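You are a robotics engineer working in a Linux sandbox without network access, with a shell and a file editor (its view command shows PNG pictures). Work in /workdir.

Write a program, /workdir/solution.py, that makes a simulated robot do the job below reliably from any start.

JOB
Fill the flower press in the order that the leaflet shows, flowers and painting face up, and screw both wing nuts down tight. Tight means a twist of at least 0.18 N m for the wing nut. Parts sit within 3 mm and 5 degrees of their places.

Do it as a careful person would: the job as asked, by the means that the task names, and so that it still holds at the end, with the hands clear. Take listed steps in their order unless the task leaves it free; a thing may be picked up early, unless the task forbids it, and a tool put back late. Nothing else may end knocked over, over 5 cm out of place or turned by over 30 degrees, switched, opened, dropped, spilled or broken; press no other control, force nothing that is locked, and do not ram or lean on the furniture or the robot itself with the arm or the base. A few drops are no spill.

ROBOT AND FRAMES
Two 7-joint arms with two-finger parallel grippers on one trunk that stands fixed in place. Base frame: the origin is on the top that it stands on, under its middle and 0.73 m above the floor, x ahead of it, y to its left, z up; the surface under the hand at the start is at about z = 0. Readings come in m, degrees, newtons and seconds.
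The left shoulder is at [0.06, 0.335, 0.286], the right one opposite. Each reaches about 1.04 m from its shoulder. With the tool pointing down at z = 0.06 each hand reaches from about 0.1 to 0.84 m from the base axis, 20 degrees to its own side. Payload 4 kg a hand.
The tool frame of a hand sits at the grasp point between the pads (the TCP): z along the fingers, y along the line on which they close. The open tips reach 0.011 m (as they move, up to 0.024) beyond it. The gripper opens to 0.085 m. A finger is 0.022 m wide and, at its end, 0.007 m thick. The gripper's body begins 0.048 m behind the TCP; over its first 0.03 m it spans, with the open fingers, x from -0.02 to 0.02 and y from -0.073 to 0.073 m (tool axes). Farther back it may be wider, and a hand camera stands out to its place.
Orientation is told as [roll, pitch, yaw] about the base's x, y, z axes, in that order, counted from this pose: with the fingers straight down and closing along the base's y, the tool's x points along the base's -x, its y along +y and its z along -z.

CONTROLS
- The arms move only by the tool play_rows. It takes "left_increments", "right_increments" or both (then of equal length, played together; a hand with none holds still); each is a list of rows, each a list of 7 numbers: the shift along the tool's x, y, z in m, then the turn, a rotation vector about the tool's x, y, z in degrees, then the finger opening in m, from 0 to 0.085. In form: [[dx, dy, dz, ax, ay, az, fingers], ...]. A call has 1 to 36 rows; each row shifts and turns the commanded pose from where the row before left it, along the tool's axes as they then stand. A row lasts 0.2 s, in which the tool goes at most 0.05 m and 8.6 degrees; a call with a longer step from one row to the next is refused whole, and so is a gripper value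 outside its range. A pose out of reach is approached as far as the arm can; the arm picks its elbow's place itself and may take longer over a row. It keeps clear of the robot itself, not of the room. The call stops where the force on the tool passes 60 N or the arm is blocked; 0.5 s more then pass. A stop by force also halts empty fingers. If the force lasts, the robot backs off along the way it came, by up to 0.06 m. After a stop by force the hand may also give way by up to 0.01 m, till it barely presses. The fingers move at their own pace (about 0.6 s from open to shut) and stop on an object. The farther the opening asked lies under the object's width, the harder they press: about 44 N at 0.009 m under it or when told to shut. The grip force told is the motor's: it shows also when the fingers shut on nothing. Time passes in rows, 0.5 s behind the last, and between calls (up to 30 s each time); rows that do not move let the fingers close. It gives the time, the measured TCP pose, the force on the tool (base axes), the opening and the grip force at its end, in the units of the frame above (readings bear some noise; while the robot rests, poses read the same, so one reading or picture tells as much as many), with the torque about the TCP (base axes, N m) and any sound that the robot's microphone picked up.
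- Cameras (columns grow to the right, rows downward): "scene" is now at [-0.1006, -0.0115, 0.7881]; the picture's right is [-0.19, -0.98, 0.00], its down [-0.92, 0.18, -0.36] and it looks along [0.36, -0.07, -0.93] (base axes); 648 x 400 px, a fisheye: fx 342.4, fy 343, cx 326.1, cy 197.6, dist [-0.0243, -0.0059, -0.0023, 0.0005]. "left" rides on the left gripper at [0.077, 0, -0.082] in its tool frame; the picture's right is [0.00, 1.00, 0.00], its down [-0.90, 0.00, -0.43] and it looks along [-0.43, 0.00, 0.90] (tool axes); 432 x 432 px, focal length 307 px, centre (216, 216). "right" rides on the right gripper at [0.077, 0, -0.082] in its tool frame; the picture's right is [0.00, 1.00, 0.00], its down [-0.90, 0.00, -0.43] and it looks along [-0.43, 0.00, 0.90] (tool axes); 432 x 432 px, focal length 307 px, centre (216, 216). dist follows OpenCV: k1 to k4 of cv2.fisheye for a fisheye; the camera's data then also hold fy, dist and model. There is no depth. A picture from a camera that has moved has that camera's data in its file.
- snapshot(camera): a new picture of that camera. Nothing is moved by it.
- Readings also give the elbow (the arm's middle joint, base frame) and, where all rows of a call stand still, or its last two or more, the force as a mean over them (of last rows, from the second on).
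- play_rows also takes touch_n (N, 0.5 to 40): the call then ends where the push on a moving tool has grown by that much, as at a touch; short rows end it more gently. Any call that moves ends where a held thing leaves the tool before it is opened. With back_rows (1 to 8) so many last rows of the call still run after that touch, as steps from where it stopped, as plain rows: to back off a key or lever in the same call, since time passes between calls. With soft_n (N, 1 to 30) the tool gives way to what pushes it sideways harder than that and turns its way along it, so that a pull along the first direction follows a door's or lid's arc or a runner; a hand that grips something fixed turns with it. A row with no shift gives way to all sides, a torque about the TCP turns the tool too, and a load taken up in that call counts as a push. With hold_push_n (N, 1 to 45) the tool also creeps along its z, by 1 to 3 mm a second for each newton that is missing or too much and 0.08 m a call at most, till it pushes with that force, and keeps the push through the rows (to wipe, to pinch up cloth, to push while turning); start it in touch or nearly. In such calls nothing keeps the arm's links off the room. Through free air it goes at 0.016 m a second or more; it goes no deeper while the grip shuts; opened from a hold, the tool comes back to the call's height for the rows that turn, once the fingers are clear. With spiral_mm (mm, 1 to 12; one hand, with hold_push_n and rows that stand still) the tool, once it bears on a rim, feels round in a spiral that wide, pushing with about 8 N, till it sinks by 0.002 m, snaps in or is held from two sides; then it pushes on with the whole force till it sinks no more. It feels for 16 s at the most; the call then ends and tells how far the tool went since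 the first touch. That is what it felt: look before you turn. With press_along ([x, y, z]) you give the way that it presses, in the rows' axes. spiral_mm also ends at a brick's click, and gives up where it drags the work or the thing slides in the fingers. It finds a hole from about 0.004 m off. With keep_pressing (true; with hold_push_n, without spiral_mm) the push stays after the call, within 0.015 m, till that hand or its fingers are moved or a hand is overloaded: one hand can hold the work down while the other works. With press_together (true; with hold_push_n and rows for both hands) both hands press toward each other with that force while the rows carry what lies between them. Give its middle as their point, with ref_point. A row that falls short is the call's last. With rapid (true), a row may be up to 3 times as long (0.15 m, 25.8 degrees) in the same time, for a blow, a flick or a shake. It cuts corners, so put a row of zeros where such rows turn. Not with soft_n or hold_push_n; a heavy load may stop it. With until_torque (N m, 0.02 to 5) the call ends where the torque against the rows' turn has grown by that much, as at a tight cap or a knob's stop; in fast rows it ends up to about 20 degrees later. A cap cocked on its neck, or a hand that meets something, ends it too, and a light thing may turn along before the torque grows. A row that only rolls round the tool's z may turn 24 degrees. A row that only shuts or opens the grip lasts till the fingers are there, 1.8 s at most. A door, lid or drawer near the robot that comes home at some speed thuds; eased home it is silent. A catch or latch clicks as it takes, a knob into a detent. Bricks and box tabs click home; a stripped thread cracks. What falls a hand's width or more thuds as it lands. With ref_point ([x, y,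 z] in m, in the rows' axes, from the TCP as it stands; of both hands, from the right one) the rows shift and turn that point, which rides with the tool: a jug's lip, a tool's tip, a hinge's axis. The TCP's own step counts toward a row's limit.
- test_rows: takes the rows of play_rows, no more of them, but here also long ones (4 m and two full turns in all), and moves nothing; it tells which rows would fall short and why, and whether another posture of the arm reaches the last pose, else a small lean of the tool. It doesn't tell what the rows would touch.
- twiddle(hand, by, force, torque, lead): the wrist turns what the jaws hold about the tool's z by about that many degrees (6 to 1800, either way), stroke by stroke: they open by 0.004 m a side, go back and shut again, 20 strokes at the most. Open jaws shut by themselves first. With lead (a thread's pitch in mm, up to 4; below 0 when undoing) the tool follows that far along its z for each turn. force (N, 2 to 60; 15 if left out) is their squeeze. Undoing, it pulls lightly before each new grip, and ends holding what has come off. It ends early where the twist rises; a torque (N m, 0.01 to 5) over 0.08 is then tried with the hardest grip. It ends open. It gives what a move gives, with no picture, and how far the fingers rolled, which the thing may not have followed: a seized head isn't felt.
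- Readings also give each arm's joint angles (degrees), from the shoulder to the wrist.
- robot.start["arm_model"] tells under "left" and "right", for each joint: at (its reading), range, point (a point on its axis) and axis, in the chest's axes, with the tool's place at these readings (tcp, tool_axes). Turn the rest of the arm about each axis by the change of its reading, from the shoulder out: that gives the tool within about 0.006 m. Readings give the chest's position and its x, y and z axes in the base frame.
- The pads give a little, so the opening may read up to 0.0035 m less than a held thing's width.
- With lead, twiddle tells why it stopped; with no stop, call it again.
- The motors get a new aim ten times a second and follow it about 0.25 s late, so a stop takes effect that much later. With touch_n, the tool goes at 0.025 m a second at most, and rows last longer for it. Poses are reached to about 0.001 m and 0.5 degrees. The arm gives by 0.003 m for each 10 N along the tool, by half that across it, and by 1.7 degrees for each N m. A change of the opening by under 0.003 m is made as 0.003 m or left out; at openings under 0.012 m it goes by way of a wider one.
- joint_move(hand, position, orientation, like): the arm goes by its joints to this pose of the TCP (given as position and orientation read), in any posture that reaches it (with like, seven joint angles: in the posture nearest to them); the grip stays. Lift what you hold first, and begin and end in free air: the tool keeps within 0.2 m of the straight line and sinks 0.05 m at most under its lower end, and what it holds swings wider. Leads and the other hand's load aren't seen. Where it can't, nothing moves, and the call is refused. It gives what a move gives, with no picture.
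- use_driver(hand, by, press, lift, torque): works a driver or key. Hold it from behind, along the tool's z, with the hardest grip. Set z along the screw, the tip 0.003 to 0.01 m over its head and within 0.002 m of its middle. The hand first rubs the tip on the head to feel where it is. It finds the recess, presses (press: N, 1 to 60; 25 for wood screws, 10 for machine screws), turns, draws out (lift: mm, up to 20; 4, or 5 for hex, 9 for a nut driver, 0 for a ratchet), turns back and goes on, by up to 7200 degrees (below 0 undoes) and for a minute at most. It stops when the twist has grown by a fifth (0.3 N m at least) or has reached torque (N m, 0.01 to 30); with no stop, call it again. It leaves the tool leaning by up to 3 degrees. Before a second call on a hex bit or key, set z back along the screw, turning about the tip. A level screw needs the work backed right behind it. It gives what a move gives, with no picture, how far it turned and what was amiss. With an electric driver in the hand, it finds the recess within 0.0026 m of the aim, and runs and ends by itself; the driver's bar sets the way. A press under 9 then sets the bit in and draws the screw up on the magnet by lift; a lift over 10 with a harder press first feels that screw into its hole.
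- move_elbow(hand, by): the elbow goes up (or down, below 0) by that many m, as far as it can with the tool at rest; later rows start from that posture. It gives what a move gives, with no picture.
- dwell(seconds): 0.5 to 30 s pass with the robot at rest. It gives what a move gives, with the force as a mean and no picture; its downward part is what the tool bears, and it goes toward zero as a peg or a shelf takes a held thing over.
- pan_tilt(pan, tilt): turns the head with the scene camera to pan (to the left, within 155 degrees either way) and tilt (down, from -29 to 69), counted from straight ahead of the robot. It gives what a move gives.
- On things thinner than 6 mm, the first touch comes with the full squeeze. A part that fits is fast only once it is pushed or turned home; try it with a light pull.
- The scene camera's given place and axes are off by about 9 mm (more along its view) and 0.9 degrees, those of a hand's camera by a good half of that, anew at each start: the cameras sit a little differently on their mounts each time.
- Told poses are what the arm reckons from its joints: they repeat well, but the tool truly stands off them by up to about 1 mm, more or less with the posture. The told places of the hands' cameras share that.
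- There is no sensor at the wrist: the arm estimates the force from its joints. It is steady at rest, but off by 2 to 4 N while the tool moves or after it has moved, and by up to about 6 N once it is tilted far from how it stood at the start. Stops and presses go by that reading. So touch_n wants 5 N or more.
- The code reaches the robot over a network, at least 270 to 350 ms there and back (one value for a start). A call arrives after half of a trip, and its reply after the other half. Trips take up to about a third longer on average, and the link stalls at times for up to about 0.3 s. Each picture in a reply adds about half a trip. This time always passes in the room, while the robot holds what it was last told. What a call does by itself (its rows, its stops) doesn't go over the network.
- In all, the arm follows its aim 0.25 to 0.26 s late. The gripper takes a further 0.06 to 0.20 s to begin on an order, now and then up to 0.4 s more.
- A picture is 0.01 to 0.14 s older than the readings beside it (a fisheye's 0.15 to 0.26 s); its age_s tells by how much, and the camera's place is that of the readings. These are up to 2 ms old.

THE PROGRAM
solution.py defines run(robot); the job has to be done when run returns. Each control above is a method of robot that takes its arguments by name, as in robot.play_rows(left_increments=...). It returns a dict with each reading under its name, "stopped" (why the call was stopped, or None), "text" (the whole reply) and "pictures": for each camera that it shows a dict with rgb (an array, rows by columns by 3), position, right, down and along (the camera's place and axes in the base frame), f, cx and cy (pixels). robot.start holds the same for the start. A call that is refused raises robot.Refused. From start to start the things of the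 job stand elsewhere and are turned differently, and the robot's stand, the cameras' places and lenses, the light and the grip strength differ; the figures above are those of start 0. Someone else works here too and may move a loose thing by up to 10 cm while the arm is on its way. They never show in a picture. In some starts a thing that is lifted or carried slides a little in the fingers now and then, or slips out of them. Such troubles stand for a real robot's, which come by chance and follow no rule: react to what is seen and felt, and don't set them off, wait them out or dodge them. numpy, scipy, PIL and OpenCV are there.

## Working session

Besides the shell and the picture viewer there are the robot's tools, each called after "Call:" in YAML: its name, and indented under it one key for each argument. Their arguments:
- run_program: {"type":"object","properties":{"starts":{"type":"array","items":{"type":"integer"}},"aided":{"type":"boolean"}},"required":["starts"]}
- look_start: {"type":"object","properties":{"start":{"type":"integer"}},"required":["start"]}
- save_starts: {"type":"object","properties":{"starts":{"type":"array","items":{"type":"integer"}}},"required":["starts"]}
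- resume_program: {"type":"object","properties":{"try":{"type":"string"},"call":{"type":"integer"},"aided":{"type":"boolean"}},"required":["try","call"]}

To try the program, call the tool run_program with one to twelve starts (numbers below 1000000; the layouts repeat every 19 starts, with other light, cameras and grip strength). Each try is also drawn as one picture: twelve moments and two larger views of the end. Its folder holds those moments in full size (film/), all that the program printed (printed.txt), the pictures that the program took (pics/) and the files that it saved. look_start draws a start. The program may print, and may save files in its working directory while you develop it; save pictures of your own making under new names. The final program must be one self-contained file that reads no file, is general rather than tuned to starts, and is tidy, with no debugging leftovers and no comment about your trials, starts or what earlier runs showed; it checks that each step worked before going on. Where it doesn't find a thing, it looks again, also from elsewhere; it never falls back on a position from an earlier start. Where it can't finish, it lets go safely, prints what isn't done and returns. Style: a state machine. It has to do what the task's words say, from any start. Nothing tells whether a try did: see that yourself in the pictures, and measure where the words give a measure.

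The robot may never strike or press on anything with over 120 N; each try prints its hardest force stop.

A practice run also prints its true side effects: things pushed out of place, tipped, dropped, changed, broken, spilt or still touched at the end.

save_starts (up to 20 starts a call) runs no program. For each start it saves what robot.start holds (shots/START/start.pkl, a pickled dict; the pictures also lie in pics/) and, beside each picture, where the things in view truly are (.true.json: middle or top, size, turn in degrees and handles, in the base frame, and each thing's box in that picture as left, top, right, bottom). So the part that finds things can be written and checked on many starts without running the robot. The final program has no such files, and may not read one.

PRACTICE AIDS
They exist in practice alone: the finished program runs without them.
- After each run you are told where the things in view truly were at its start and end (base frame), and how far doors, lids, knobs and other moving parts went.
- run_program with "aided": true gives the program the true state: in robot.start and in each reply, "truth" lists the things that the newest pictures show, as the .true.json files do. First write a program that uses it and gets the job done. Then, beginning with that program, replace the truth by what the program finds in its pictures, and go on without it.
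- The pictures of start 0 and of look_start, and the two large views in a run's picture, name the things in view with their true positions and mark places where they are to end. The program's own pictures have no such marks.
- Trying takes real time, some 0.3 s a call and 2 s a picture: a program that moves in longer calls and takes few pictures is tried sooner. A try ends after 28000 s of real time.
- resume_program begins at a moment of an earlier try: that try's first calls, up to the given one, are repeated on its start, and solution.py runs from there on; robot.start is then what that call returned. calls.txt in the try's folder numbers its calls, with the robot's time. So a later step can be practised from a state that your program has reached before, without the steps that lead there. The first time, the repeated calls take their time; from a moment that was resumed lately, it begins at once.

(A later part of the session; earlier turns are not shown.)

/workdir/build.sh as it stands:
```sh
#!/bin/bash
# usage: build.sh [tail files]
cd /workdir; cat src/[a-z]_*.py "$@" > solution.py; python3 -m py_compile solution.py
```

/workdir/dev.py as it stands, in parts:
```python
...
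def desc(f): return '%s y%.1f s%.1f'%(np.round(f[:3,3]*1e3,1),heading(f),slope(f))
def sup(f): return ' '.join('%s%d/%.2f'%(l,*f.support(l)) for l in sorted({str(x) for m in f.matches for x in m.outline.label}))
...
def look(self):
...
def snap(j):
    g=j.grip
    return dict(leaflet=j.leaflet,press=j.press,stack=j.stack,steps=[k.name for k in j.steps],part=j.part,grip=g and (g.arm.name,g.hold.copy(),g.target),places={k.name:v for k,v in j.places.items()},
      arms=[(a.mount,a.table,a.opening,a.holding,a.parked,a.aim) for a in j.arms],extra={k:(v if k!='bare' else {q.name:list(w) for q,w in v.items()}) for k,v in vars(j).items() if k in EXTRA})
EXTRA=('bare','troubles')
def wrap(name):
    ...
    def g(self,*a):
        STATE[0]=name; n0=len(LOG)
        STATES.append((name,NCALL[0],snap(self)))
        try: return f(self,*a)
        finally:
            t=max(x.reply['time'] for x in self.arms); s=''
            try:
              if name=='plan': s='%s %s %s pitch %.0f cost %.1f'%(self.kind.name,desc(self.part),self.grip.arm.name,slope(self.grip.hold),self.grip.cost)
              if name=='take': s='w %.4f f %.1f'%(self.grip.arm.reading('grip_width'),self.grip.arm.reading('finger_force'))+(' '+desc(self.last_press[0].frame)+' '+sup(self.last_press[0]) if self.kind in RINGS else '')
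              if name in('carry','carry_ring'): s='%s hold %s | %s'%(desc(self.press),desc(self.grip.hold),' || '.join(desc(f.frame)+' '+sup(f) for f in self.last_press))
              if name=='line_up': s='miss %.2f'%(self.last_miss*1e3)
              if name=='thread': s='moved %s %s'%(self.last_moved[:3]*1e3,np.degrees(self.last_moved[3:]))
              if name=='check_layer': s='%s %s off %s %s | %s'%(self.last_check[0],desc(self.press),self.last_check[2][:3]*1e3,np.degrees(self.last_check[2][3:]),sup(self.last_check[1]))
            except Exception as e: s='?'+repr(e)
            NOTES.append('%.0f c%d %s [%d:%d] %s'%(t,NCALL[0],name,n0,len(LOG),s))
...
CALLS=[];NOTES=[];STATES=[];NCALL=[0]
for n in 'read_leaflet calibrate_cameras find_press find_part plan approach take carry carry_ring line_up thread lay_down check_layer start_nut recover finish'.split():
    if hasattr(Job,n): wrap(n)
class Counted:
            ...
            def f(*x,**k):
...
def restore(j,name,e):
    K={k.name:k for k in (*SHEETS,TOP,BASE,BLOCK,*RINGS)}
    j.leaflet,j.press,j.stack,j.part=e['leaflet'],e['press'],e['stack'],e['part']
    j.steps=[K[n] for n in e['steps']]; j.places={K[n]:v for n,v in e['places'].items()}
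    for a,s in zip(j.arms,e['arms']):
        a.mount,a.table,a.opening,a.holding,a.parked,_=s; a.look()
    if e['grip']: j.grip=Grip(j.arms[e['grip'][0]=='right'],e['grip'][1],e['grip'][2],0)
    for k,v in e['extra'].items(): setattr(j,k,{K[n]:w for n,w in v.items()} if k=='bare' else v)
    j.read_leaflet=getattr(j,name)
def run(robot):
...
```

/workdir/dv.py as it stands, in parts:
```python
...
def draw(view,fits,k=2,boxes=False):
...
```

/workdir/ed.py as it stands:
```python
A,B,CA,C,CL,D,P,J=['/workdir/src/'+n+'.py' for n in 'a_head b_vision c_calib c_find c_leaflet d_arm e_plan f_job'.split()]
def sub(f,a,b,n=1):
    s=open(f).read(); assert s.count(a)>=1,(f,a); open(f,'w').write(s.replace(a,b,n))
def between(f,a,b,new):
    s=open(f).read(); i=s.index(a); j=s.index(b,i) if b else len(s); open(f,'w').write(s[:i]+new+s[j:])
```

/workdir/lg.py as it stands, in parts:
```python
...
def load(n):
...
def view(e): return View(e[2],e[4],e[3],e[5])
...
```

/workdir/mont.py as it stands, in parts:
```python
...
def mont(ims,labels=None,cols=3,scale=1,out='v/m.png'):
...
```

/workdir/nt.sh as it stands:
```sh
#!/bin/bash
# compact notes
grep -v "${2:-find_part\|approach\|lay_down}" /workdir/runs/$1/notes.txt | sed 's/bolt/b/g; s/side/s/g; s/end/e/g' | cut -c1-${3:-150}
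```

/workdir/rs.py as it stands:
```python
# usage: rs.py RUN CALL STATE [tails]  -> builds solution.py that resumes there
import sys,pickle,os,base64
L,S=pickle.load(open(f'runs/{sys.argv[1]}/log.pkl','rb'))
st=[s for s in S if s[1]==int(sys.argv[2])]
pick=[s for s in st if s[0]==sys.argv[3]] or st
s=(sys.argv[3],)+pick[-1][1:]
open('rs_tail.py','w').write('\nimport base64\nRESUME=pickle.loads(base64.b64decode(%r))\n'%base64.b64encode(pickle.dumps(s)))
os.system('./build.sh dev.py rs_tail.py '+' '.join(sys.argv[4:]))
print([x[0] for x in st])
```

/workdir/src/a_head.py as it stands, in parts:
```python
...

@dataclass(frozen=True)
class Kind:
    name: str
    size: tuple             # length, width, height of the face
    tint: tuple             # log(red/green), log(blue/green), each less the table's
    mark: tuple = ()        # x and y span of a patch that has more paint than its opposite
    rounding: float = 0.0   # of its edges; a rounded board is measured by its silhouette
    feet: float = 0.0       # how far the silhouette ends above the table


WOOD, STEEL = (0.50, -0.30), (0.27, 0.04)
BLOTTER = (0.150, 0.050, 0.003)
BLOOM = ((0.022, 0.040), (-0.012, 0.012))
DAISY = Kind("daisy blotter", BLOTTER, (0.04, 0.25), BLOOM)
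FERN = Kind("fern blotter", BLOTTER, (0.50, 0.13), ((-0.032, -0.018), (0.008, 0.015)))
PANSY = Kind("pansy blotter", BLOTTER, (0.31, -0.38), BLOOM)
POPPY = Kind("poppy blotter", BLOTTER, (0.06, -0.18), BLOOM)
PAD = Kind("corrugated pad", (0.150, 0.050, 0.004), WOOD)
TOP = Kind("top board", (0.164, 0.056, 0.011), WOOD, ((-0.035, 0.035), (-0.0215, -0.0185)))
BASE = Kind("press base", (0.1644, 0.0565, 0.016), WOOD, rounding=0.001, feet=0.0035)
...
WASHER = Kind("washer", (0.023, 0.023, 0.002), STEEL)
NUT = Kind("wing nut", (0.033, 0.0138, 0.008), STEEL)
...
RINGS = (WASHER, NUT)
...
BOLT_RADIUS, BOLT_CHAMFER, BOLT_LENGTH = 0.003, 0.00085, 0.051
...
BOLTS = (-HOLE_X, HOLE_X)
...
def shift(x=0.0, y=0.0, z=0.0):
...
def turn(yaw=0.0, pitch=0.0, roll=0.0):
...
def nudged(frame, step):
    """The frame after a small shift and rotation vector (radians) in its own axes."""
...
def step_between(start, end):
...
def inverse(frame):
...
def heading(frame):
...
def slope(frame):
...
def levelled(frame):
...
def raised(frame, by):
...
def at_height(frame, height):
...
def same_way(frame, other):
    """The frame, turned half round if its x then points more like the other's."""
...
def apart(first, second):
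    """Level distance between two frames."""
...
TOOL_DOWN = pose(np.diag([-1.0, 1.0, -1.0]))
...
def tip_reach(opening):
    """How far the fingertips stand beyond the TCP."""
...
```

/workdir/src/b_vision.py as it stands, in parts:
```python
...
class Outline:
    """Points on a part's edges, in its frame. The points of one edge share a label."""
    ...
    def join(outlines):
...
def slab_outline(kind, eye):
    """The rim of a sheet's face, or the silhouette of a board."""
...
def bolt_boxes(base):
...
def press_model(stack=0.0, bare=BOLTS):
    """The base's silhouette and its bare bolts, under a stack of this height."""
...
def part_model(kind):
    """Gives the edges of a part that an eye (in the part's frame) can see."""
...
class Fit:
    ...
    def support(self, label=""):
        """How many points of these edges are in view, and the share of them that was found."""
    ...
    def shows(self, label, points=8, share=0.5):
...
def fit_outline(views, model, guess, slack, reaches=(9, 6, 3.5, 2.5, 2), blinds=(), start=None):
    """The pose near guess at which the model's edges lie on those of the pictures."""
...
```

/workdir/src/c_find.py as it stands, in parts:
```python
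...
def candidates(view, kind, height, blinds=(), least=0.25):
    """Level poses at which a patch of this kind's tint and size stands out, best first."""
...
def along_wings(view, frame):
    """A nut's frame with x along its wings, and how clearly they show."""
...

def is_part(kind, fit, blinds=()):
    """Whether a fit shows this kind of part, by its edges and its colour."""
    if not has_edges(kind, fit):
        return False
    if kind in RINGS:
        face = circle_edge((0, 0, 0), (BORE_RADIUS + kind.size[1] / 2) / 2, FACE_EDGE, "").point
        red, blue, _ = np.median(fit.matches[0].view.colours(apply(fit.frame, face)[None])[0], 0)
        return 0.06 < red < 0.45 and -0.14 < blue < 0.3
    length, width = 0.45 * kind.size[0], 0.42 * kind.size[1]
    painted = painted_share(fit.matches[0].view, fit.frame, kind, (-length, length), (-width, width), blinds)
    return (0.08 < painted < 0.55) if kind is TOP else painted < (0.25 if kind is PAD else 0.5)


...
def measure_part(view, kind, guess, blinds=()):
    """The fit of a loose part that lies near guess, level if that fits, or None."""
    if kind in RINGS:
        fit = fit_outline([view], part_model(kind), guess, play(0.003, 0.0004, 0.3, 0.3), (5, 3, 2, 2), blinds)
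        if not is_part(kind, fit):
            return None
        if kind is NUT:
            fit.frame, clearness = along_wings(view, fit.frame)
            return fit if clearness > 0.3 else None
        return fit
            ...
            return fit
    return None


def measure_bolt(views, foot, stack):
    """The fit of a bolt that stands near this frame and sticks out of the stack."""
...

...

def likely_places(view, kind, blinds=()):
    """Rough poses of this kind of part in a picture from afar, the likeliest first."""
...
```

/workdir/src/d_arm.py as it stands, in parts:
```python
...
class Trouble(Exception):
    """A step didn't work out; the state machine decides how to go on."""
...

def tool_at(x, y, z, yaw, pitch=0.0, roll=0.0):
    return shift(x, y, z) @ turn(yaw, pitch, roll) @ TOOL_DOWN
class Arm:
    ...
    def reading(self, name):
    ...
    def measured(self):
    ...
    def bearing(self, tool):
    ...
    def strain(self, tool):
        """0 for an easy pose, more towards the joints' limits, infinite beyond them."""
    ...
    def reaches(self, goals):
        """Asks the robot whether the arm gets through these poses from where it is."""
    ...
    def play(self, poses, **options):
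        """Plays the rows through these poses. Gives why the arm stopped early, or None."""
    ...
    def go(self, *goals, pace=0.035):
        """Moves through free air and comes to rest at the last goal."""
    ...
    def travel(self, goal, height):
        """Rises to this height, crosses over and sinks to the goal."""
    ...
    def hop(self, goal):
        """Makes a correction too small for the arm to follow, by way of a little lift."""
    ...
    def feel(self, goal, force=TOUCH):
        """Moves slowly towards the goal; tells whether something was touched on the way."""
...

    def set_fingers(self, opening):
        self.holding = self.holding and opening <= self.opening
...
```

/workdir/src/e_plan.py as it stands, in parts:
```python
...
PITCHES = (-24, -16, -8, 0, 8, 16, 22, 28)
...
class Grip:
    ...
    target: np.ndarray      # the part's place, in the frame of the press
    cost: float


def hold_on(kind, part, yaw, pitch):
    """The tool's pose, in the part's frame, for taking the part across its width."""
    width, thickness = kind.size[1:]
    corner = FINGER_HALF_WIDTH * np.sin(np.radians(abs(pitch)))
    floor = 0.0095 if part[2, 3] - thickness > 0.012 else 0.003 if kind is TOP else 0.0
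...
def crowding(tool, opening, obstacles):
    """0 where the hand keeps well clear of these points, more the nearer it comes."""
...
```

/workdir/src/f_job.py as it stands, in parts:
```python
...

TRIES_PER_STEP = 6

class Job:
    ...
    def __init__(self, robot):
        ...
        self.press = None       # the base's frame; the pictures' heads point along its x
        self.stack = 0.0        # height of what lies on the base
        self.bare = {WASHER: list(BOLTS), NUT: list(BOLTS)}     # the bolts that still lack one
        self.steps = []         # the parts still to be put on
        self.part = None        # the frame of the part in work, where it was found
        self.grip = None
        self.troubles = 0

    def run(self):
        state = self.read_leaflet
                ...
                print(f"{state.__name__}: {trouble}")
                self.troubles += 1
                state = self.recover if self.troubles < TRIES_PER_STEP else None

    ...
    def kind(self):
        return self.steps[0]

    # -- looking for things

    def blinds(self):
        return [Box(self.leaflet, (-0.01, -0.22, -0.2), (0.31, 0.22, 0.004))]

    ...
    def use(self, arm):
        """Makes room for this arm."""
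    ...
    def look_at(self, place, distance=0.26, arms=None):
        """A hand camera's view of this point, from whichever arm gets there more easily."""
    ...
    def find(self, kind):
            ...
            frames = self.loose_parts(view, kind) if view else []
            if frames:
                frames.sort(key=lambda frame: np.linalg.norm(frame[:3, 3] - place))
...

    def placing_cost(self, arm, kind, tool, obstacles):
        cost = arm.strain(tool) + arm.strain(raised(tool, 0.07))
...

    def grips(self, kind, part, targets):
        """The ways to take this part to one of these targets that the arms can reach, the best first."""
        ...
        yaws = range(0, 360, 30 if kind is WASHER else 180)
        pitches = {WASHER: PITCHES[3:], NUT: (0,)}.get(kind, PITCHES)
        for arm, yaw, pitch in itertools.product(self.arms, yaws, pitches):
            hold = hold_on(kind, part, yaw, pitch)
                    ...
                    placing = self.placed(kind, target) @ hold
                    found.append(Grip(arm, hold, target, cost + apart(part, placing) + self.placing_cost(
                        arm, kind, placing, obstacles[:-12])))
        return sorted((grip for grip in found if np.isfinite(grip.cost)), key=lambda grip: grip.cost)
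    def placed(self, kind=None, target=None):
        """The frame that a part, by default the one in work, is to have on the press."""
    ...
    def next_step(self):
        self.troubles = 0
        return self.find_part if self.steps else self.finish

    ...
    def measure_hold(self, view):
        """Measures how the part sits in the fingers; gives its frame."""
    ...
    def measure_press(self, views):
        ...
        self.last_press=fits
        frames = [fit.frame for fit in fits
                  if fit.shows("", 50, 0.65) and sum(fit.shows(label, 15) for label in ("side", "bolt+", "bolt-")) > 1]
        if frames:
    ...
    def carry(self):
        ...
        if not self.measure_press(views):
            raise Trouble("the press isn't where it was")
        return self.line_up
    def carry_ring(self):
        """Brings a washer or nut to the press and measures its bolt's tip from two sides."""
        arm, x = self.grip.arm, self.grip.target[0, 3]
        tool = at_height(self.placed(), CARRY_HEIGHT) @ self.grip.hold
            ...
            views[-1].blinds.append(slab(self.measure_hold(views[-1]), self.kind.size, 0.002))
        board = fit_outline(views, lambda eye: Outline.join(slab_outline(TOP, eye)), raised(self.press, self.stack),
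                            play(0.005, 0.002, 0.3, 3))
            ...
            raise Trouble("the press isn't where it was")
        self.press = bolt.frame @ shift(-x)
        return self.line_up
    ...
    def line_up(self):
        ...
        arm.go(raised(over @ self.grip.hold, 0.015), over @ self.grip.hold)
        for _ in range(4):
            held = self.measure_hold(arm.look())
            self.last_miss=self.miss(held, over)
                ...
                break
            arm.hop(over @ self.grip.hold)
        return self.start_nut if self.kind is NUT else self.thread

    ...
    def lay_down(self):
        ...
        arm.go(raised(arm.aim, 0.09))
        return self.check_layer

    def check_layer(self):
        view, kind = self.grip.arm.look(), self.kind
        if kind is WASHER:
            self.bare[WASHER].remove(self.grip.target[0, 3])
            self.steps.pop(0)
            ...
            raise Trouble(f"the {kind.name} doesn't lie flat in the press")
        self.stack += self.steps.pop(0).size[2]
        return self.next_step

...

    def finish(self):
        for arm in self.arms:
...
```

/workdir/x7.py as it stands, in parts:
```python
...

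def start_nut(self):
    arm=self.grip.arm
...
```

```bash
cd /workdir && cat > e1.py <<'E'
from ed import *
sub(D,'''    def set_fingers(self, opening):''','''    def roll(self, angle, push):
        """Turns clockwise while it pushes down with this force; gives the torque against the turn."""
        count = int(np.ceil(abs(angle) / 20))
        rows = [[0, 0, 0, 0, 0, angle / count, self.opening] for _ in range(count)]
        rows += [[0, 0, 0, 0, 0, 0, self.opening]] * (2 if count else 4)
        self.reply = self.robot.play_rows(**{f"{self.name}_increments": rows}, hold_push_n=push)
        self.aim = self.measured()
        if self.reply["stopped"]:
            raise Trouble(self.reply["stopped"])
        return self.reading("moment")[2]

    def set_fingers(self, opening):''')
sub(P,'''def hold_on(''','''@dataclass
class Turning:
    arm: Arm
    end: float              # the tool's yaw at the end of each stroke
    strokes: int = 0


def over_nut(nut, yaw, clearance):
    """The upright tool pose with the shut fingertips this far above a nut's hub."""
    return tool_at(*nut[:2, 3], nut[2, 3] + clearance + tip_reach(0), yaw)


def hold_on(''')
sub(C,'''def measure_bolt(''','''def measure_nut(views, guess):
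    """The frame of a nut that sits on a bolt near guess, or None."""
    fit = fit_outline(views, part_model(NUT), along_wings(views[-1], guess)[0],
                      play(0.002, 0.002, 0.3, 0.3), (6, 4, 2.5, 2))
    frame, clearness = along_wings(views[-1], levelled(fit.frame))
    measure_nut.last=(fit,clearness)
    return frame if fit.shows("", 40, 0.4) and clearness > 0.3 else None


def measure_bolt(''')
between(J,'    def placing_cost','    def grips','')
sub(J,'''        pitches = {WASHER: PITCHES[3:], NUT: (0,)}.get(kind, PITCHES)
        for arm, yaw, pitch in itertools.product(self.arms, yaws, pitches):''','''        for arm, yaw, pitch in itertools.product(self.arms, yaws, PITCHES[3:] if kind in RINGS else PITCHES):''')
sub(J,'''                    found.append(Grip(arm, hold, target, cost + apart(part, placing) + self.placing_cost(
                        arm, kind, placing, obstacles[:-12])))''','''                    found.append(Grip(arm, hold, target, cost + apart(part, placing)
                                      + arm.strain(placing) + arm.strain(raised(placing, 0.07))))''')
sub(J,'''        for _ in range(4):
            held''','''        for _ in range(6):
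            held''')
sub(J,'''            arm.hop(over @ self.grip.hold)
        return self.start_nut if''','''            arm.hop(nudged(arm.aim, 0.7 * step_between(arm.aim, over @ self.grip.hold)))
        return self.set_nut if''')
sub(J,'''        return self.check_layer

''','''        return self.check_washer if kind is WASHER else self.check_layer

''')
between(J,'''        if kind is WASHER:
            self.bare[WASHER].remove''','        fit = fit_outline','')
between(J,'    def start_nut','    def finish','''    def check_washer(self):
        fit = fit_outline([self.grip.arm.look()], part_model(WASHER), self.placed(),
                          play(0.001, 0.0004, 0.2, 0.2), (4, 2.5, 2), bolt_boxes(self.press))
        self.last_check=(0,fit,step_between(self.placed(), fit.frame))
        if not (fit.shows("rim", 12, 0.5) and apart(fit.frame, self.placed()) < 0.003):
            raise Trouble("the washer doesn't lie on the top board")
        self.bare[self.steps.pop(0)].remove(self.grip.bolt)
        return self.next_step

    def set_nut(self):
        """Lowers the nut till the bolt, which enters its bore a little way, bears it."""
        arm = self.grip.arm
        touched = arm.feel(raised(arm.aim, -0.011))
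        nut = self.measure_hold(arm.look())
        sunk = self.press[2, 3] + BOLT_LENGTH + NUT.size[2] - nut[2, 3]
        self.last_moved=np.r_[0,0,sunk,0,0,np.radians(slope(nut))]
        if not (touched and sunk > 0.002):
            raise Trouble("the nut doesn't go onto the bolt")
        arm.set_fingers(NUT.size[1] + 0.014)
        arm.go(raised(arm.aim, 0.04))
        self.bare[self.steps.pop(0)].remove(self.grip.bolt)
        self.nuts[self.grip.bolt] = inverse(self.press) @ levelled(nut)
        self.slack.append(self.grip.bolt)
        if not self.steps:
            self.slack += [bolt for bolt in BOLTS if bolt not in self.slack]
        return self.next_step

    # -- screwing down

    @property
    def nut(self):
        """The frame of the nut that is being screwed down."""
        return self.press @ self.nuts[self.slack[0]]

    def plan_turning(self):
        """Chooses an arm, and a half turn that it can make over the nut, and goes there."""
        obstacles, options = self.obstacles()[:-12], []
        for arm, twist in itertools.product(self.arms, range(75, 200, 20)):
            end = arm.bearing(over_nut(self.nut, 0, 0)) + arm.side * twist - 98
            sweep = [over_nut(self.nut, end + back, 0) for back in range(0, 196, 39)]
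            cost = max(arm.strain(tool) + crowding(tool, WING_OPENING, obstacles) for tool in sweep)
            options.append((cost + 0.5 * arm.parked + abs(twist - 135) / 100, arm, end, sweep))
        for cost, arm, end, sweep in sorted(options, key=lambda option: option[0]):
            if np.isfinite(cost) and self.use(arm).reaches([raised(sweep[0], 0.03)]):
                arm.opening = WING_OPENING
                arm.travel(over_nut(self.nut, end, OVER_WINGS), 0.13)
                if arm.reaches(sweep):
                    self.turning = Turning(arm, end)
                    return self.grip_wings
        raise Trouble("no arm can turn the nut")

    def grip_wings(self):
        """Looks at the nut before and after rolling back, and pinches its wings above the bolt's tip."""
        arm, end = self.turning.arm, self.turning.end
        views = [arm.look()]
        arm.go(over_nut(self.nut, end + 180, OVER_WINGS))
        nut = measure_nut(views + [arm.look()], self.nut)
        if nut is None:
            raise Trouble("the nut isn't on its bolt")
        self.press = shift(*(nut - self.nut)[:2, 3]) @ self.press
        self.nuts[self.slack[0]] = inverse(self.press) @ nut
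        yaw = end + 15 + (heading(nut) - end - 15) % 180
        clearance = 0.002 + max(0.0, self.press[2, 3] + BOLT_LENGTH - nut[2, 3])
        arm.go(over_nut(nut, yaw, OVER_WINGS), over_nut(nut, yaw, clearance))
        arm.set_fingers(0)
        if not 0.0015 < arm.reading("grip_width") < 0.008:
            raise Trouble("the fingers have missed the nut's wings")
        return self.turn_nut

    def turn_nut(self):
        """One stroke, in steps. The push goes into the bolt and keeps the press from turning along."""
        arm, torques = self.turning.arm, []
        left = (heading(arm.aim @ TOOL_DOWN) - self.turning.end) % 360
        idle = np.clip(np.median(self.idle_torques), 0.0, 0.15)
        push = STARTING_PUSH if self.nut[2, 3] > self.press[2, 3] + BOLT_LENGTH + 0.003 else HOLDING_PUSH
        arm.roll(0, push)
        tight = False
        while left > 3 and not tight:
            step = min(left, 10 if max(torques[-2:], default=1) > 0.17 else 30)
            torques.append(arm.roll(step, push) - idle)
            left -= step
            tight = len(torques) > 2 and np.mean(torques[-3:]) > TIGHT
        self.last_turn=(idle,torques,arm.aim[2,3],arm.reading("grip_width"),push)
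        self.idle_torques += [torque + idle for torque in torques]
        self.turning.strokes += 1
        arm.roll(0, 2)
        arm.set_fingers(WING_OPENING)
        arm.go(over_nut(self.nut, heading(arm.aim @ TOOL_DOWN), OVER_WINGS))
        if tight:
            return self.check_nut
        if self.turning.strokes > MOST_STROKES:
            raise Trouble("the nut doesn't get tight")
        return self.grip_wings

    def check_nut(self):
        """Sees that the nut has got tight on its washer, and where the press now stands."""
        arm = self.turning.arm
        if self.nut[2, 3] > self.press[2, 3] + BOLT_LENGTH + 0.001:
            raise Trouble("the nut has jammed above its washer")
        arm.go(raised(arm.aim, 0.07))
        self.slack.pop(0)
        return self.next_step

    def recover(self):
        for arm in self.arms:
            if not arm.parked:
                if not arm.holding:
                    arm.set_fingers(max(arm.opening, arm.reading("grip_width") + 0.012))
                arm.go(at_height(arm.aim, max(arm.aim[2, 3], 0.15)))
                arm.look()
        if any(arm.holding for arm in self.arms):
            return self.carry_ring if self.kind in RINGS else self.carry
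        if self.slack:
            return self.plan_turning
        return self.find_part if self.press is not None and self.troubles < 3 else None

''')
sub(J,'''        return self.find_part if self.steps else self.finish''','''        return self.plan_turning if self.slack else self.find_part if self.steps else self.finish''')
sub(J,'''        self.part = None   ''','''        self.nuts = {}          # bolt: the frame of the nut on it, in that of the press
        self.slack = []         # the bolts whose nuts are next to be screwed down
        self.idle_torques = [0.08]
        self.turning = None
        self.part = None   ''')
sub(J,'TRIES_PER_STEP = 6','''TRIES_PER_STEP = 4
WING_OPENING, OVER_WINGS = 0.03, 0.013
STARTING_PUSH, HOLDING_PUSH = 12, 40    # N
TIGHT = 0.32                # N m; well over what is asked, as the reading is rough
MOST_STROKES = 24''')
sub(J,"arm, x = self.grip.arm, self.grip.target[0, 3]","arm, x = self.grip.arm, self.grip.bolt")
sub(P,'''    cost: float

''','''    cost: float

    @property
    def bolt(self):
        return self.target[0, 3]

''')
sub('dev.py',"check_layer start_nut recover","check_layer check_washer set_nut plan_turning grip_wings turn_nut check_nut recover")
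sub('dev.py',"EXTRA=('bare','troubles')","EXTRA=('bare','troubles','nuts','slack','idle_torques')")
sub('dev.py',"extra={k:(v if k!='bare'","turning=j.turning and (j.turning.arm.name,j.turning.end,j.turning.strokes),extra={k:(copy.deepcopy(v) if k!='bare'")
sub('dev.py',"    j.read_leaflet=","    if e.get('turning'): j.turning=Turning(j.arms[e['turning'][0]=='right'],*e['turning'][1:])\n    j.read_leaflet=")
sub('dev.py',"if name=='thread':","if name in('thread','set_nut'):")
sub('dev.py',"              if name=='check_layer':","""              if name=='plan_turning': s='%s end twist %.0f'%(self.turning.arm.name,self.turning.arm.twist(self.turning.arm.aim))
              if name=='grip_wings': s='%s %s c%.2f w%.4f'%(desc(self.nut),sup(measure_nut.last[0]),measure_nut.last[1],self.turning.arm.reading('grip_width'))
              if name=='turn_nut': s='idle %.2f %s z%.4f w%.4f p%d'%(self.last_turn[0],np.array(self.last_turn[1]),*self.last_turn[2:])
              if name in('check_layer','check_washer'):""")
sub('dev.py',"        try: return f(self,*a)\n","        try: return f(self,*a)\n        except Exception as e:\n            NOTES.append('!!! %s: %r'%(name,e)); raise\n")
E
python3 e1.py && ./build.sh dev.py && python3 rs.py 015_start8 369 set_nut
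```

```text
['start_nut']
```

Call:
resume_program:
  try: "015_start8"
  call: 369

```text
start 8: the program ran to its end; ended at 1083 s after 260 calls; force stops 0; side effects: press nut0 is still touched; picture: runs/026_start8/film.png
truly, at the start (base frame, m): flower press base middle [0.279, -0.013, 0.034], turned 10.0 degrees; daisy blotter middle [0.27, 0.2, 0.018], turned 5.0 degrees; corrugated pad middle [0.32, -0.254, 0.018], turned -3.0 degrees; fern blotter middle [0.256, 0.359, 0.018], turned 5.0 degrees; corrugated pad middle [0.316, -0.334, 0.018], turned -3.0 degrees; pansy blotter middle [0.277, 0.12, 0.018], turned 5.0 degrees; corrugated pad middle [0.311, -0.414, 0.018], turned -3.0 degrees; poppy blotter middle [0.263, 0.28, 0.018], turned 5.0 degrees; corrugated pad middle [0.306, -0.494, 0.018], turned -3.0 degrees; painted top board middle [0.435, -0.064, 0.006], turned 97.0 degrees; steel washer middle [0.435, 0.166, 0.022], turned 109.0 degrees; steel washer middle [0.481, -0.262, 0.022], turned 72.0 degrees; wing nut middle [0.416, 0.223, 0.03], turned 109.0 degrees; wing nut middle [0.463, -0.319, 0.03], turned 72.0 degrees; peg block middle [0.426, 0.194, 0.013], turned -71.0 degrees; peg block middle [0.472, -0.291, 0.013], turned -108.0 degrees
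truly, at the end (base frame, m): flower press base middle [0.28, 0.014, 0.034], turned -12.0 degrees; painted top board middle [0.28, 0.014, 0.049], turned -12.0 degrees; steel washer middle [0.341, 0.001, 0.056], turned 47.0 degrees; steel washer middle [0.22, 0.026, 0.056], turned -138.0 degrees; wing nut middle [0.233, 0.064, 0.106], turned 40.0 degrees; wing nut middle [0.341, 0.001, 0.066], turned 60.0 degrees; drying rest middle [0.267, 0.24, 0.008], turned -85.0 degrees; peg block middle [0.426, 0.194, 0.013], turned -71.0 degrees; rim ring middle [0.363, -0.675, 0.007], turned -90.0 degrees; picture card middle [0.348, -0.82, 0.055], turned -90.0 degrees; picture card middle [0.398, -0.82, 0.055], turned -90.0 degrees; spindle knob middle [0.263, -0.84, 0.012], turned 90.0 degrees; picture card middle [0.348, -0.9, 0.055], turned -90.0 degrees; card rack middle [0.373, -0.86, 0.015], turned -90.0 degrees; drying rest middle [0.313, -0.374, 0.008], turned -93.0 degrees; picture card middle [0.398, -0.9, 0.055], turned -90.0 degrees
carry_ring: the press isn't where it was
carry_ring: the press isn't where it was
carry_ring: the press isn't where it was
carry_ring: the press isn't where it was
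```

```bash
cd /workdir; ./nt.sh 026_start8 'find_part\|approach\|lay_down' 140
```

```text
636 c376 set_nut [2:3] moved [0.   0.   3.74] [0.   0.   0.08]
642 c379 plan_turning [3:3] right e twist 233
653 c384 grip_wings [3:5] [341.4  -0.5  70.1] y160.0 s0.0 bore37/0.68 rim56/0.57 c0.73 w0.0030
672 c395 turn_nut [5:5] idle 0.08 [ 0.03 -0.03  0.03  0.04  0.07  0.06  0.04] z0.0941 w0.0033 p40
682 c400 grip_wings [5:7] [341.3   0.1  69.8] y178.0 s0.0 bore37/0.62 rim59/0.61 c0.56 w0.0030
702 c411 turn_nut [7:7] idle 0.11 [-0.11  0.04 -0.08  0.03  0.04  0.01 -0.01] z0.0938 w0.0033 p40
712 c416 grip_wings [7:9] [341.1   0.6  69.3] y178.0 s0.0 bore38/0.53 rim59/0.37 c0.78 w0.0033
732 c427 turn_nut [9:9] idle 0.12 [ 0.   -0.04 -0.04  0.01  0.09 -0.01  0.06] z0.0933 w0.0033 p40
742 c432 grip_wings [9:11] [340.6   0.7  68.7] y178.0 s0.0 bore38/0.71 rim59/0.61 c0.68 w0.0030
761 c443 turn_nut [11:11] idle 0.12 [0.   0.   0.06 0.02 0.08 0.06 0.03] z0.0927 w0.0033 p40
772 c448 grip_wings [11:13] [340.6   1.7  68.9] y178.0 s0.0 bore36/0.61 rim58/0.60 c0.66 w0.0033
793 c459 turn_nut [13:13] idle 0.12 [-0.17 -0.01  0.01 -0.11  0.11 -0.06 -0.04] z0.0924 w0.0033 p40
803 c464 grip_wings [13:15] [342.    2.   68.3] y178.0 s0.0 bore37/0.51 rim58/0.57 c0.69 w0.0033
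822 c475 turn_nut [15:15] idle 0.12 [ 0.03 -0.14 -0.04  0.13 -0.15  0.   -0.1 ] z0.0919 w0.0033 p40
832 c480 grip_wings [15:17] [342.7   2.   68.1] y178.0 s0.0 bore38/0.61 rim59/0.56 c0.69 w0.0033
852 c491 turn_nut [17:17] idle 0.12 [-0.05  0.02 -0.02  0.13  0.12 -0.04 -0.12] z0.0915 w0.0033 p40
862 c496 grip_wings [17:19] [341.6   1.4  66.6] y178.0 s0.0 bore35/0.54 rim58/0.38 c0.57 w0.0033
882 c507 turn_nut [19:19] idle 0.12 [-0.04 -0.11  0.16  0.02 -0.13  0.05 -0.03] z0.0911 w0.0033 p40
892 c512 grip_wings [19:21] [342.1   1.1  66.3] y178.0 s0.0 bore38/0.71 rim59/0.68 c0.69 w0.0033
911 c523 turn_nut [21:21] idle 0.12 [0.08 0.09 0.01 0.15 0.01 0.01 0.01] z0.0905 w0.0033 p40
921 c528 grip_wings [21:23] [343.3   0.9  66.5] y178.0 s0.0 bore38/0.53 rim58/0.55 c0.53 w0.0030
941 c539 turn_nut [23:23] idle 0.12 [-0.03  0.06  0.04  0.06  0.06  0.06  0.  ] z0.0901 w0.0033 p40
951 c544 grip_wings [23:25] [342.5   1.6  66.3] y175.0 s0.0 bore38/0.50 rim59/0.61 c0.62 w0.0030
972 c556 turn_nut [25:25] idle 0.12 [0.18 0.17 0.04 0.12 0.06 0.07 0.13 0.  ] z0.0901 w0.0037 p40
981 c561 grip_wings [25:27] [342.5   1.2  66. ] y175.0 s0.0 bore38/0.58 rim59/0.46 c0.60 w0.0030
1001 c572 turn_nut [27:27] idle 0.13 [ 0.09  0.05  0.08  0.   -0.01  0.05  0.09] z0.0898 w0.0037 p40
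1011 c577 grip_wings [27:29] [341.7   2.3  64.8] y175.0 s0.0 bore37/0.35 rim59/0.59 c0.62 w0.0030
1030 c589 turn_nut [29:29] idle 0.13 [0.02 0.07 0.22 0.27 0.22 0.27 0.36 0.38] z0.0891 w0.0059 p40
1032 c590 check_nut [29:29] 
1043 c596 plan [30:30] wing nut [416.9 223.9  29. ] y108.7 s0.0 left pitch 8 cost 0.8
1055 c603 take [31:32] w 0.0137 f 30.5 [415.6 222.6  29.5] y108.7 s0.0 bore43/0.93 rim59/1.00
!!! carry_ring: Trouble("the press isn't where it was")
1061 c608 carry_ring [32:34] [280.6  -8.3  16.2] y10.0 s0.3 hold [ 2.6 -0.4 18. ] y-179.7 s7.6 | [281.7  -6.   55.3] y14.2 s0.3 e+12/0.00 e-
1064 c610 recover [34:35] 
!!! carry_ring: Trouble("the press isn't where it was")
1068 c615 carry_ring [35:37] [280.6  -8.3  16.2] y10.0 s0.3 hold [ 2.8 -0.3 18. ] y-179.7 s7.4 | [278.5  -7.1  54.4] y12.9 s0.3 e+13/0.15 e-
1071 c617 recover [37:38] 
!!! carry_ring: Trouble("the press isn't where it was")
1076 c622 carry_ring [38:40] [280.6  -8.3  16.2] y10.0 s0.3 hold [ 2.5 -0.4 18.1] y-179.7 s7.0 | [279.6  -6.5  54.7] y12.9 s0.3 e+13/0.31 e-
1078 c624 recover [40:41] 
!!! carry_ring: Trouble("the press isn't where it was")
1082 c629 carry_ring [41:43] [280.6  -8.3  16.2] y10.0 s0.3 hold [ 2.7 -0.1 18.1] y-179.7 s6.7 | [277.6  -9.3  54.4] y12.2 s0.3 e+14/0.14 e-
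```

```bash
cd /workdir && cat lg.py; cat dv.py | head -30
```

```text
from dv import *
KINDS={k.name:k for k in (*SHEETS,TOP,BASE,BLOCK,WASHER,NUT)}
def load(n):
    d=glob.glob(f'runs/{n}*')[0] if '_' not in str(n) else f'runs/{n}'
    return pickle.load(open(d+'/log.pkl','rb'))
def view(e): return View(e[2],e[4],e[3],e[5])
def sup(f): return ' '.join('%s%d/%.2f'%(l,*f.support(l)) for l in sorted({str(x) for m in f.matches for x in m.outline.label}))
if __name__=='__main__':
    import sys
    L,S=load(sys.argv[1]); idx=eval('np.r_['+sys.argv[2]+']')
    mont([L[i][2]['rgb'] for i in idx],['%d %s'%(i,L[i][0]) for i in idx],int(sys.argv[3]) if len(sys.argv)>3 else 4,float(sys.argv[4]) if len(sys.argv)>4 else 1)
import numpy as np,cv2,pickle,glob
exec(''.join(open(f).read() for f in sorted(glob.glob('/workdir/src/[a-z]_*.py'))))
from mont import mont
np.set_printoptions(precision=3,suppress=True,linewidth=200)
def draw(view,fits,k=2,boxes=False):
    im=cv2.resize(view.image,None,fx=k,fy=k,interpolation=cv2.INTER_CUBIC).clip(0,255).astype(np.uint8)
    if boxes:
        for b in view.blinds[1:]:
            c=b.corners(); 
            cv2.polylines(im,[cv2.convexHull(((view.project(c)+.5)*k).clip(-3000,3000).astype(np.int32))],True,(0,255,255),1)
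    for f in fits:
        for m in f.matches:
            if m.view is not view: continue
            for p,h in zip(view.project(apply(f.frame,m.outline.point)),f.hits(m)):
                u,v=((p+.5)*k).astype(int); im[max(v-1,0):v+1,max(u-1,0):u+1]=(0,255,0) if h else (255,0,0)
    return im
def desc(f): return '%s yaw %.1f slope %.1f sup %.2f'%(np.round(f.frame[:3,3]*1e3,1),heading(f.frame),slope(f.frame),f.support()[1])
```

```bash
cd /workdir && cat > t22.py <<'E'
from lg import *
L,S=load('026_start8')
prev=L[3][6]['press']
ims=[]
for i in range(3,29,2):
    vs=[view(L[i]),view(L[i+1])]
    g=raised(prev,.039)
    fits=[fit_outline(vs,lambda eye:Outline.join(slab_outline(TOP,eye)),gg,play(.004,.001,.3,3)) for gg in [g@shift(.062)@turn(a)@shift(-.062) for a in (4,0,-4,-8,-12,-16)]]
    f=max(fits,key=lambda f:f.support()[1]); prev=raised(f.frame,-.039)
    print(i,desc(f),sup(f),[round(x.support()[1],2) for x in fits])
    if i in(3,27): ims+=[draw(v,[f],1) for v in vs]
mont(ims+[L[32][2]['rgb'],L[33][2]['rgb']],['']*6,3,1)
E
python3 t22.py; cat mont.py | tail -3
```

```text
3 [280.8 -12.5  54.8] yaw 10.1 slope 0.6 sup 0.82 end+30/0.73 side+76/0.88 side-45/0.78 [np.float64(0.82), np.float64(0.81), np.float64(0.24), np.float64(0.18), np.float64(0.14), np.float64(0.22)]
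5 [280.7 -10.4  55.1] yaw 8.6 slope 0.7 sup 0.72 end+29/0.72 side+73/0.68 side-45/0.78 [np.float64(0.17), np.float64(0.71), np.float64(0.72), np.float64(0.2), np.float64(0.18), np.float64(0.23)]
7 [280.1  -8.   55.1] yaw 7.2 slope 0.9 sup 0.69 end+29/0.69 side+69/0.64 side-45/0.78 [np.float64(0.2), np.float64(0.68), np.float64(0.69), np.float64(0.14), np.float64(0.24), np.float64(0.24)]
9 [279.3  -5.7  55. ] yaw 5.6 slope 0.8 sup 0.76 end+29/0.69 side+68/0.78 side-43/0.79 [np.float64(0.16), np.float64(0.76), np.float64(0.76), np.float64(0.23), np.float64(0.18), np.float64(0.22)]
11 [279.1  -5.7  55. ] yaw 5.3 slope 0.8 sup 0.79 end+29/0.69 side+67/0.82 side-43/0.81 [np.float64(0.79), np.float64(0.78), np.float64(0.25), np.float64(0.23), np.float64(0.22), np.float64(0.18)]
13 [280.1  -1.4  54.9] yaw 2.8 slope 0.8 sup 0.75 end+29/0.72 side+65/0.74 side-43/0.79 [np.float64(0.19), np.float64(0.74), np.float64(0.75), np.float64(0.23), np.float64(0.24), np.float64(0.22)]
15 [281.   -0.3  55.2] yaw 1.2 slope 1.0 sup 0.73 end+29/0.79 side+63/0.63 side-41/0.83 [np.float64(0.23), np.float64(0.72), np.float64(0.73), np.float64(0.22), np.float64(0.21), np.float64(0.23)]
17 [279.8  -0.3  55.6] yaw 0.3 slope 1.0 sup 0.72 end+29/0.72 side+62/0.65 side-41/0.83 [np.float64(0.72), np.float64(0.72), np.float64(0.28), np.float64(0.22), np.float64(0.17), np.float64(0.19)]
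19 [279.7   0.9  55.8] yaw -0.6 slope 1.0 sup 0.70 end+29/0.66 side+59/0.64 side-41/0.80 [np.float64(0.26), np.float64(0.7), np.float64(0.69), np.float64(0.16), np.float64(0.21), np.float64(0.23)]
21 [281.4   2.3  55. ] yaw -1.9 slope 0.8 sup 0.80 end+28/0.86 side+43/0.79 side-40/0.78 [np.float64(0.25), np.float64(0.79), np.float64(0.8), np.float64(0.2), np.float64(0.18), np.float64(0.19)]
23 [280.7   2.7  55.1] yaw -2.3 slope 0.7 sup 0.78 end+28/0.64 side+40/0.82 side-40/0.82 [np.float64(0.77), np.float64(0.78), np.float64(0.23), np.float64(0.2), np.float64(0.21), np.float64(0.18)]
25 [280.2   2.5  54.7] yaw -3.3 slope 0.8 sup 0.78 end+29/0.62 side+41/0.85 side-40/0.82 [np.float64(0.78), np.float64(0.78), np.float64(0.25), np.float64(0.16), np.float64(0.19), np.float64(0.16)]
27 [279.9   4.7  54.6] yaw -3.0 slope 0.7 sup 0.82 end+28/0.79 side+40/0.85 side-40/0.82 [np.float64(0.14), np.float64(0.82), np.float64(0.81), np.float64(0.2), np.float64(0.24), np.float64(0.14)]
        M[y:y+i.shape[0],x:x+i.shape[1]]=i
        if labels: cv2.putText(M,str(labels[k]),(x+4,y+14),0,.5,(255,255,0),1)
    cv2.imwrite(out,M[...,::-1])
```

```bash
cd /workdir && cat > e2.py <<'E'
from ed import *
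sub(C,'''def measure_nut(''','''def measure_board(views, guesses):
    """The level frame of the top board on the press, near one of these guesses, or None."""
    fits = [fit_outline(views, lambda eye: Outline.join(slab_outline(TOP, eye)), guess, play(0.005, 0.002, 0.3, 3))
            for guess in guesses]
    fit = max(fits, key=lambda fit: fit.support()[1])
    measure_board.last=fit
    return levelled(fit.frame) if fit.shows("", 40, 0.6) and fit.shows("end", 5, 0.4) else None


def measure_nut(''')
sub(C,'''def likely_places(''','''def spot_press(view, top, stack, bare, blinds=()):
    """The base's frame under a stack of this height with this kind of part on top, or None."""
    for guess in candidates(view, top, BASE.size[2] + stack, blinds):
        if top is TOP:
            board = measure_board([view], [guess])
            if board is not None:
                return raised(board, -stack)
        else:
            fit = fit_outline([view], press_model(stack, bare), raised(guess, -stack), play(0.01, 0.002, 0.3, 5))
            if shows_press(fit):
                return fit.frame
    return None


def likely_places(''')
sub(C,'''def is_part(''','''def shows_press(fit):
    return fit.shows("", 50, 0.65) and sum(fit.shows(label, 15) for label in ("side", "bolt+", "bolt-")) > 1


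def is_part(''')
between(J,"        frames = [fit.frame for fit in fits\n","        if frames:","        frames = [fit.frame for fit in fits if shows_press(fit)]\n")
between(J,"        board = fit_outline(views, lambda","        self.press = bolt.frame",'''        board = measure_board(views, [raised(self.press, self.stack)])
        self.last_press=[measure_board.last]
        if board is None:
            raise PressMoved()
        bolt = measure_bolt(views, board @ shift(x, 0, -self.stack), self.stack)
        self.last_press+=[bolt]
        if not bolt.shows("", 25, 0.5):
            raise Trouble("the bolt's tip can't be made out")
''')
sub(J,'''raise Trouble("the press isn't where it was")''','raise PressMoved()')
sub(D,'''def tool_at(''','''class PressMoved(Trouble):
    def __init__(self):
        super().__init__("the press isn't where it was")


def tool_at(''')
sub(P,'''    strokes: int = 0
''','''    strokes: int = 0
    tight: bool = False
''')
between(J,"                    return self.grip_wings","    def finish",'''                    return self.inspect_nut
        raise Trouble("no arm can turn the nut")

    def inspect_nut(self):
        """Measures the press and the nut from two sides, before and after rolling the hand back."""
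        arm, end, bolt = self.turning.arm, self.turning.end, self.slack[0]
        views = [arm.look()]
        arm.go(over_nut(self.nut, end + 180, OVER_WINGS))
        views.append(arm.look())
        board = measure_board(views, [self.press @ shift(bolt) @ turn(yaw) @ shift(-bolt, 0, self.stack)
                                      for yaw in range(4, -30, -4)])
        if board is None:
            raise PressMoved()
        guess, self.press = self.nut, raised(board, -self.stack)
        nut = measure_nut(views, shift(*(self.nut - guess)[:2, 3]) @ guess)
        if nut is None:
            raise Trouble("the nut isn't on its bolt")
        self.nuts[bolt] = inverse(self.press) @ nut
        if not self.turning.tight:
            return self.pinch_wings
        if self.gap > 0.002:
            raise Trouble("the nut has jammed above its washer")
        arm.go(raised(arm.aim, 0.03))
        self.slack.pop(0)
        return self.next_step

    def pinch_wings(self):
        """Takes the wings just above the hub and the bolt's tip, which will bear the fingertips."""
        arm, end = self.turning.arm, self.turning.end
        yaw = end + 15 + (heading(self.nut) - end - 15) % 180
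        clearance = 0.002 + max(0.0, self.press[2, 3] + BOLT_LENGTH - self.nut[2, 3])
        arm.go(over_nut(self.nut, yaw, OVER_WINGS), over_nut(self.nut, yaw, clearance))
        arm.set_fingers(0)
        if not 0.0015 < arm.reading("grip_width") < 0.008:
            raise Trouble("the fingers have missed the nut's wings")
        return self.tighten if self.gap < 0.002 else self.run_down

    @property
    def stroke_left(self):
        return (heading(self.turning.arm.aim @ TOOL_DOWN) - self.turning.end + 90) % 360 - 90

    def run_down(self):
        """One stroke with the nut well above its washer."""
        arm = self.turning.arm
        arm.roll(0, RUNNING_PUSH)
        self.last_turn=(0,[],0,0,0)
        for step in [self.stroke_left / 2] * 2:
            self.idle_torques.append(arm.roll(step, RUNNING_PUSH))
        return self.end_stroke

    def tighten(self):
        """One stroke in steps, till the torque is there. The push keeps the press from turning along."""
        arm, torques = self.turning.arm, []
        idle = np.clip(np.mean(self.idle_torques), 0.0, 0.15)
        arm.roll(0, HOLDING_PUSH)
        while self.stroke_left > 3 and not self.turning.tight:
            step = 10 if max(torques[-2:], default=1) > 0.17 else 30
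            torques.append(arm.roll(min(step, self.stroke_left), HOLDING_PUSH) - idle)
            self.turning.tight = len(torques) > 2 and np.mean(torques[-3:]) > TIGHT
        self.last_turn=(idle,torques,arm.aim[2,3],arm.reading("grip_width"),0)
        return self.end_stroke

    def end_stroke(self):
        arm = self.turning.arm
        arm.roll(0, 2)
        arm.set_fingers(WING_OPENING)
        arm.go(over_nut(self.nut, heading(arm.aim @ TOOL_DOWN), OVER_WINGS))
        self.turning.strokes += 1
        if self.turning.strokes > MOST_STROKES and not self.turning.tight:
            raise Trouble("the nut doesn't get tight")
        return self.inspect_nut

    # -- troubles

    def recover(self):
        for arm in self.arms:
            if not arm.parked:
                if not arm.holding:
                    arm.set_fingers(max(arm.opening, arm.reading("grip_width") + 0.012))
                arm.go(at_height(arm.aim, max(arm.aim[2, 3], 0.15)))
                arm.look()
        if self.press is None:
            return self.read_leaflet if not self.steps else self.calibrate_cameras
        return self.find_press_again if isinstance(self.trouble, PressMoved) else self.go_on

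    def find_press_again(self):
        top, free = (self.layers or [BASE])[-1], [arm for arm in self.arms if not arm.holding]
        for aside in ((0, 0), (0, 0.1), (0, -0.1), (0.1, 0), (-0.1, 0)):
            view = self.look_at(self.press[:3, 3] + [*aside, self.stack], 0.3, free)
            frame = view and spot_press(view, top, self.stack, self.bare[NUT], self.blinds())
            if frame is not None:
                self.press = same_way(frame, self.press)
                return self.go_on
        raise PressMoved()

    def go_on(self):
        if any(arm.holding for arm in self.arms):
            self.use(self.grip.arm)
            return self.carry_ring if self.kind in RINGS else self.carry
        return self.plan_turning if self.slack else self.find_part

''')
sub(J,'''    def plan_turning(self):''','''    @property
    def gap(self):
        """How high that nut stands above its washer."""
        return self.nuts[self.slack[0]][2, 3] - NUT.size[2] - WASHER.size[2] - self.stack

    def plan_turning(self):''')
sub(J,"STARTING_PUSH, HOLDING_PUSH = 12, 40","RUNNING_PUSH, HOLDING_PUSH = 10, 44")
sub(J,"        self.stack = 0.0        # height of what lies on the base\n","        self.layers = []        # what lies on the base\n")
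sub(J,"        self.stack += self.steps.pop(0).size[2]\n","        self.layers.append(self.steps.pop(0))\n")
sub(J,'''        return self.steps[0]
''','''        return self.steps[0]

    @property
    def stack(self):
        return sum(kind.size[2] for kind in self.layers)
''')
sub(J,"                self.troubles += 1\n","                self.trouble, self.troubles = trouble, self.troubles + 1\n")
sub(J,"        self.troubles = 0\n\n    def run","        self.trouble, self.troubles = None, 0\n\n    def run")
sub('dev.py',"grip_wings turn_nut check_nut recover","inspect_nut pinch_wings run_down tighten find_press_again go_on recover")
sub('dev.py',"if name=='grip_wings': s='%s %s c%.2f w%.4f'%(desc(self.nut),sup(measure_nut.last[0]),measure_nut.last[1],self.turning.arm.reading('grip_width'))","if name=='inspect_nut': s='%s %.2f nut %s c%.2f gap %.1f'%(desc(self.press),measure_board.last.support()[1],sup(measure_nut.last[0]),measure_nut.last[1],self.gap*1e3 if self.slack else -9)\n              if name=='find_press_again': s=desc(self.press)")
sub('dev.py',"name=='turn_nut'","name=='tighten'")
sub('dev.py',"stack=j.stack,","stack=j.stack,layers=[k.name for k in j.layers],")
sub('dev.py',"j.leaflet,j.press,j.stack,j.part=e['leaflet'],e['press'],e['stack'],e['part']","j.leaflet,j.press,j.part=e['leaflet'],e['press'],e['part']; j.layers=[K[n] for n in e['layers']] if 'layers' in e else [DAISY,PAD,FERN,PAD,PANSY,PAD,POPPY,PAD,TOP]")
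E
python3 e2.py && ./build.sh dev.py
```

```text
(no output)
```

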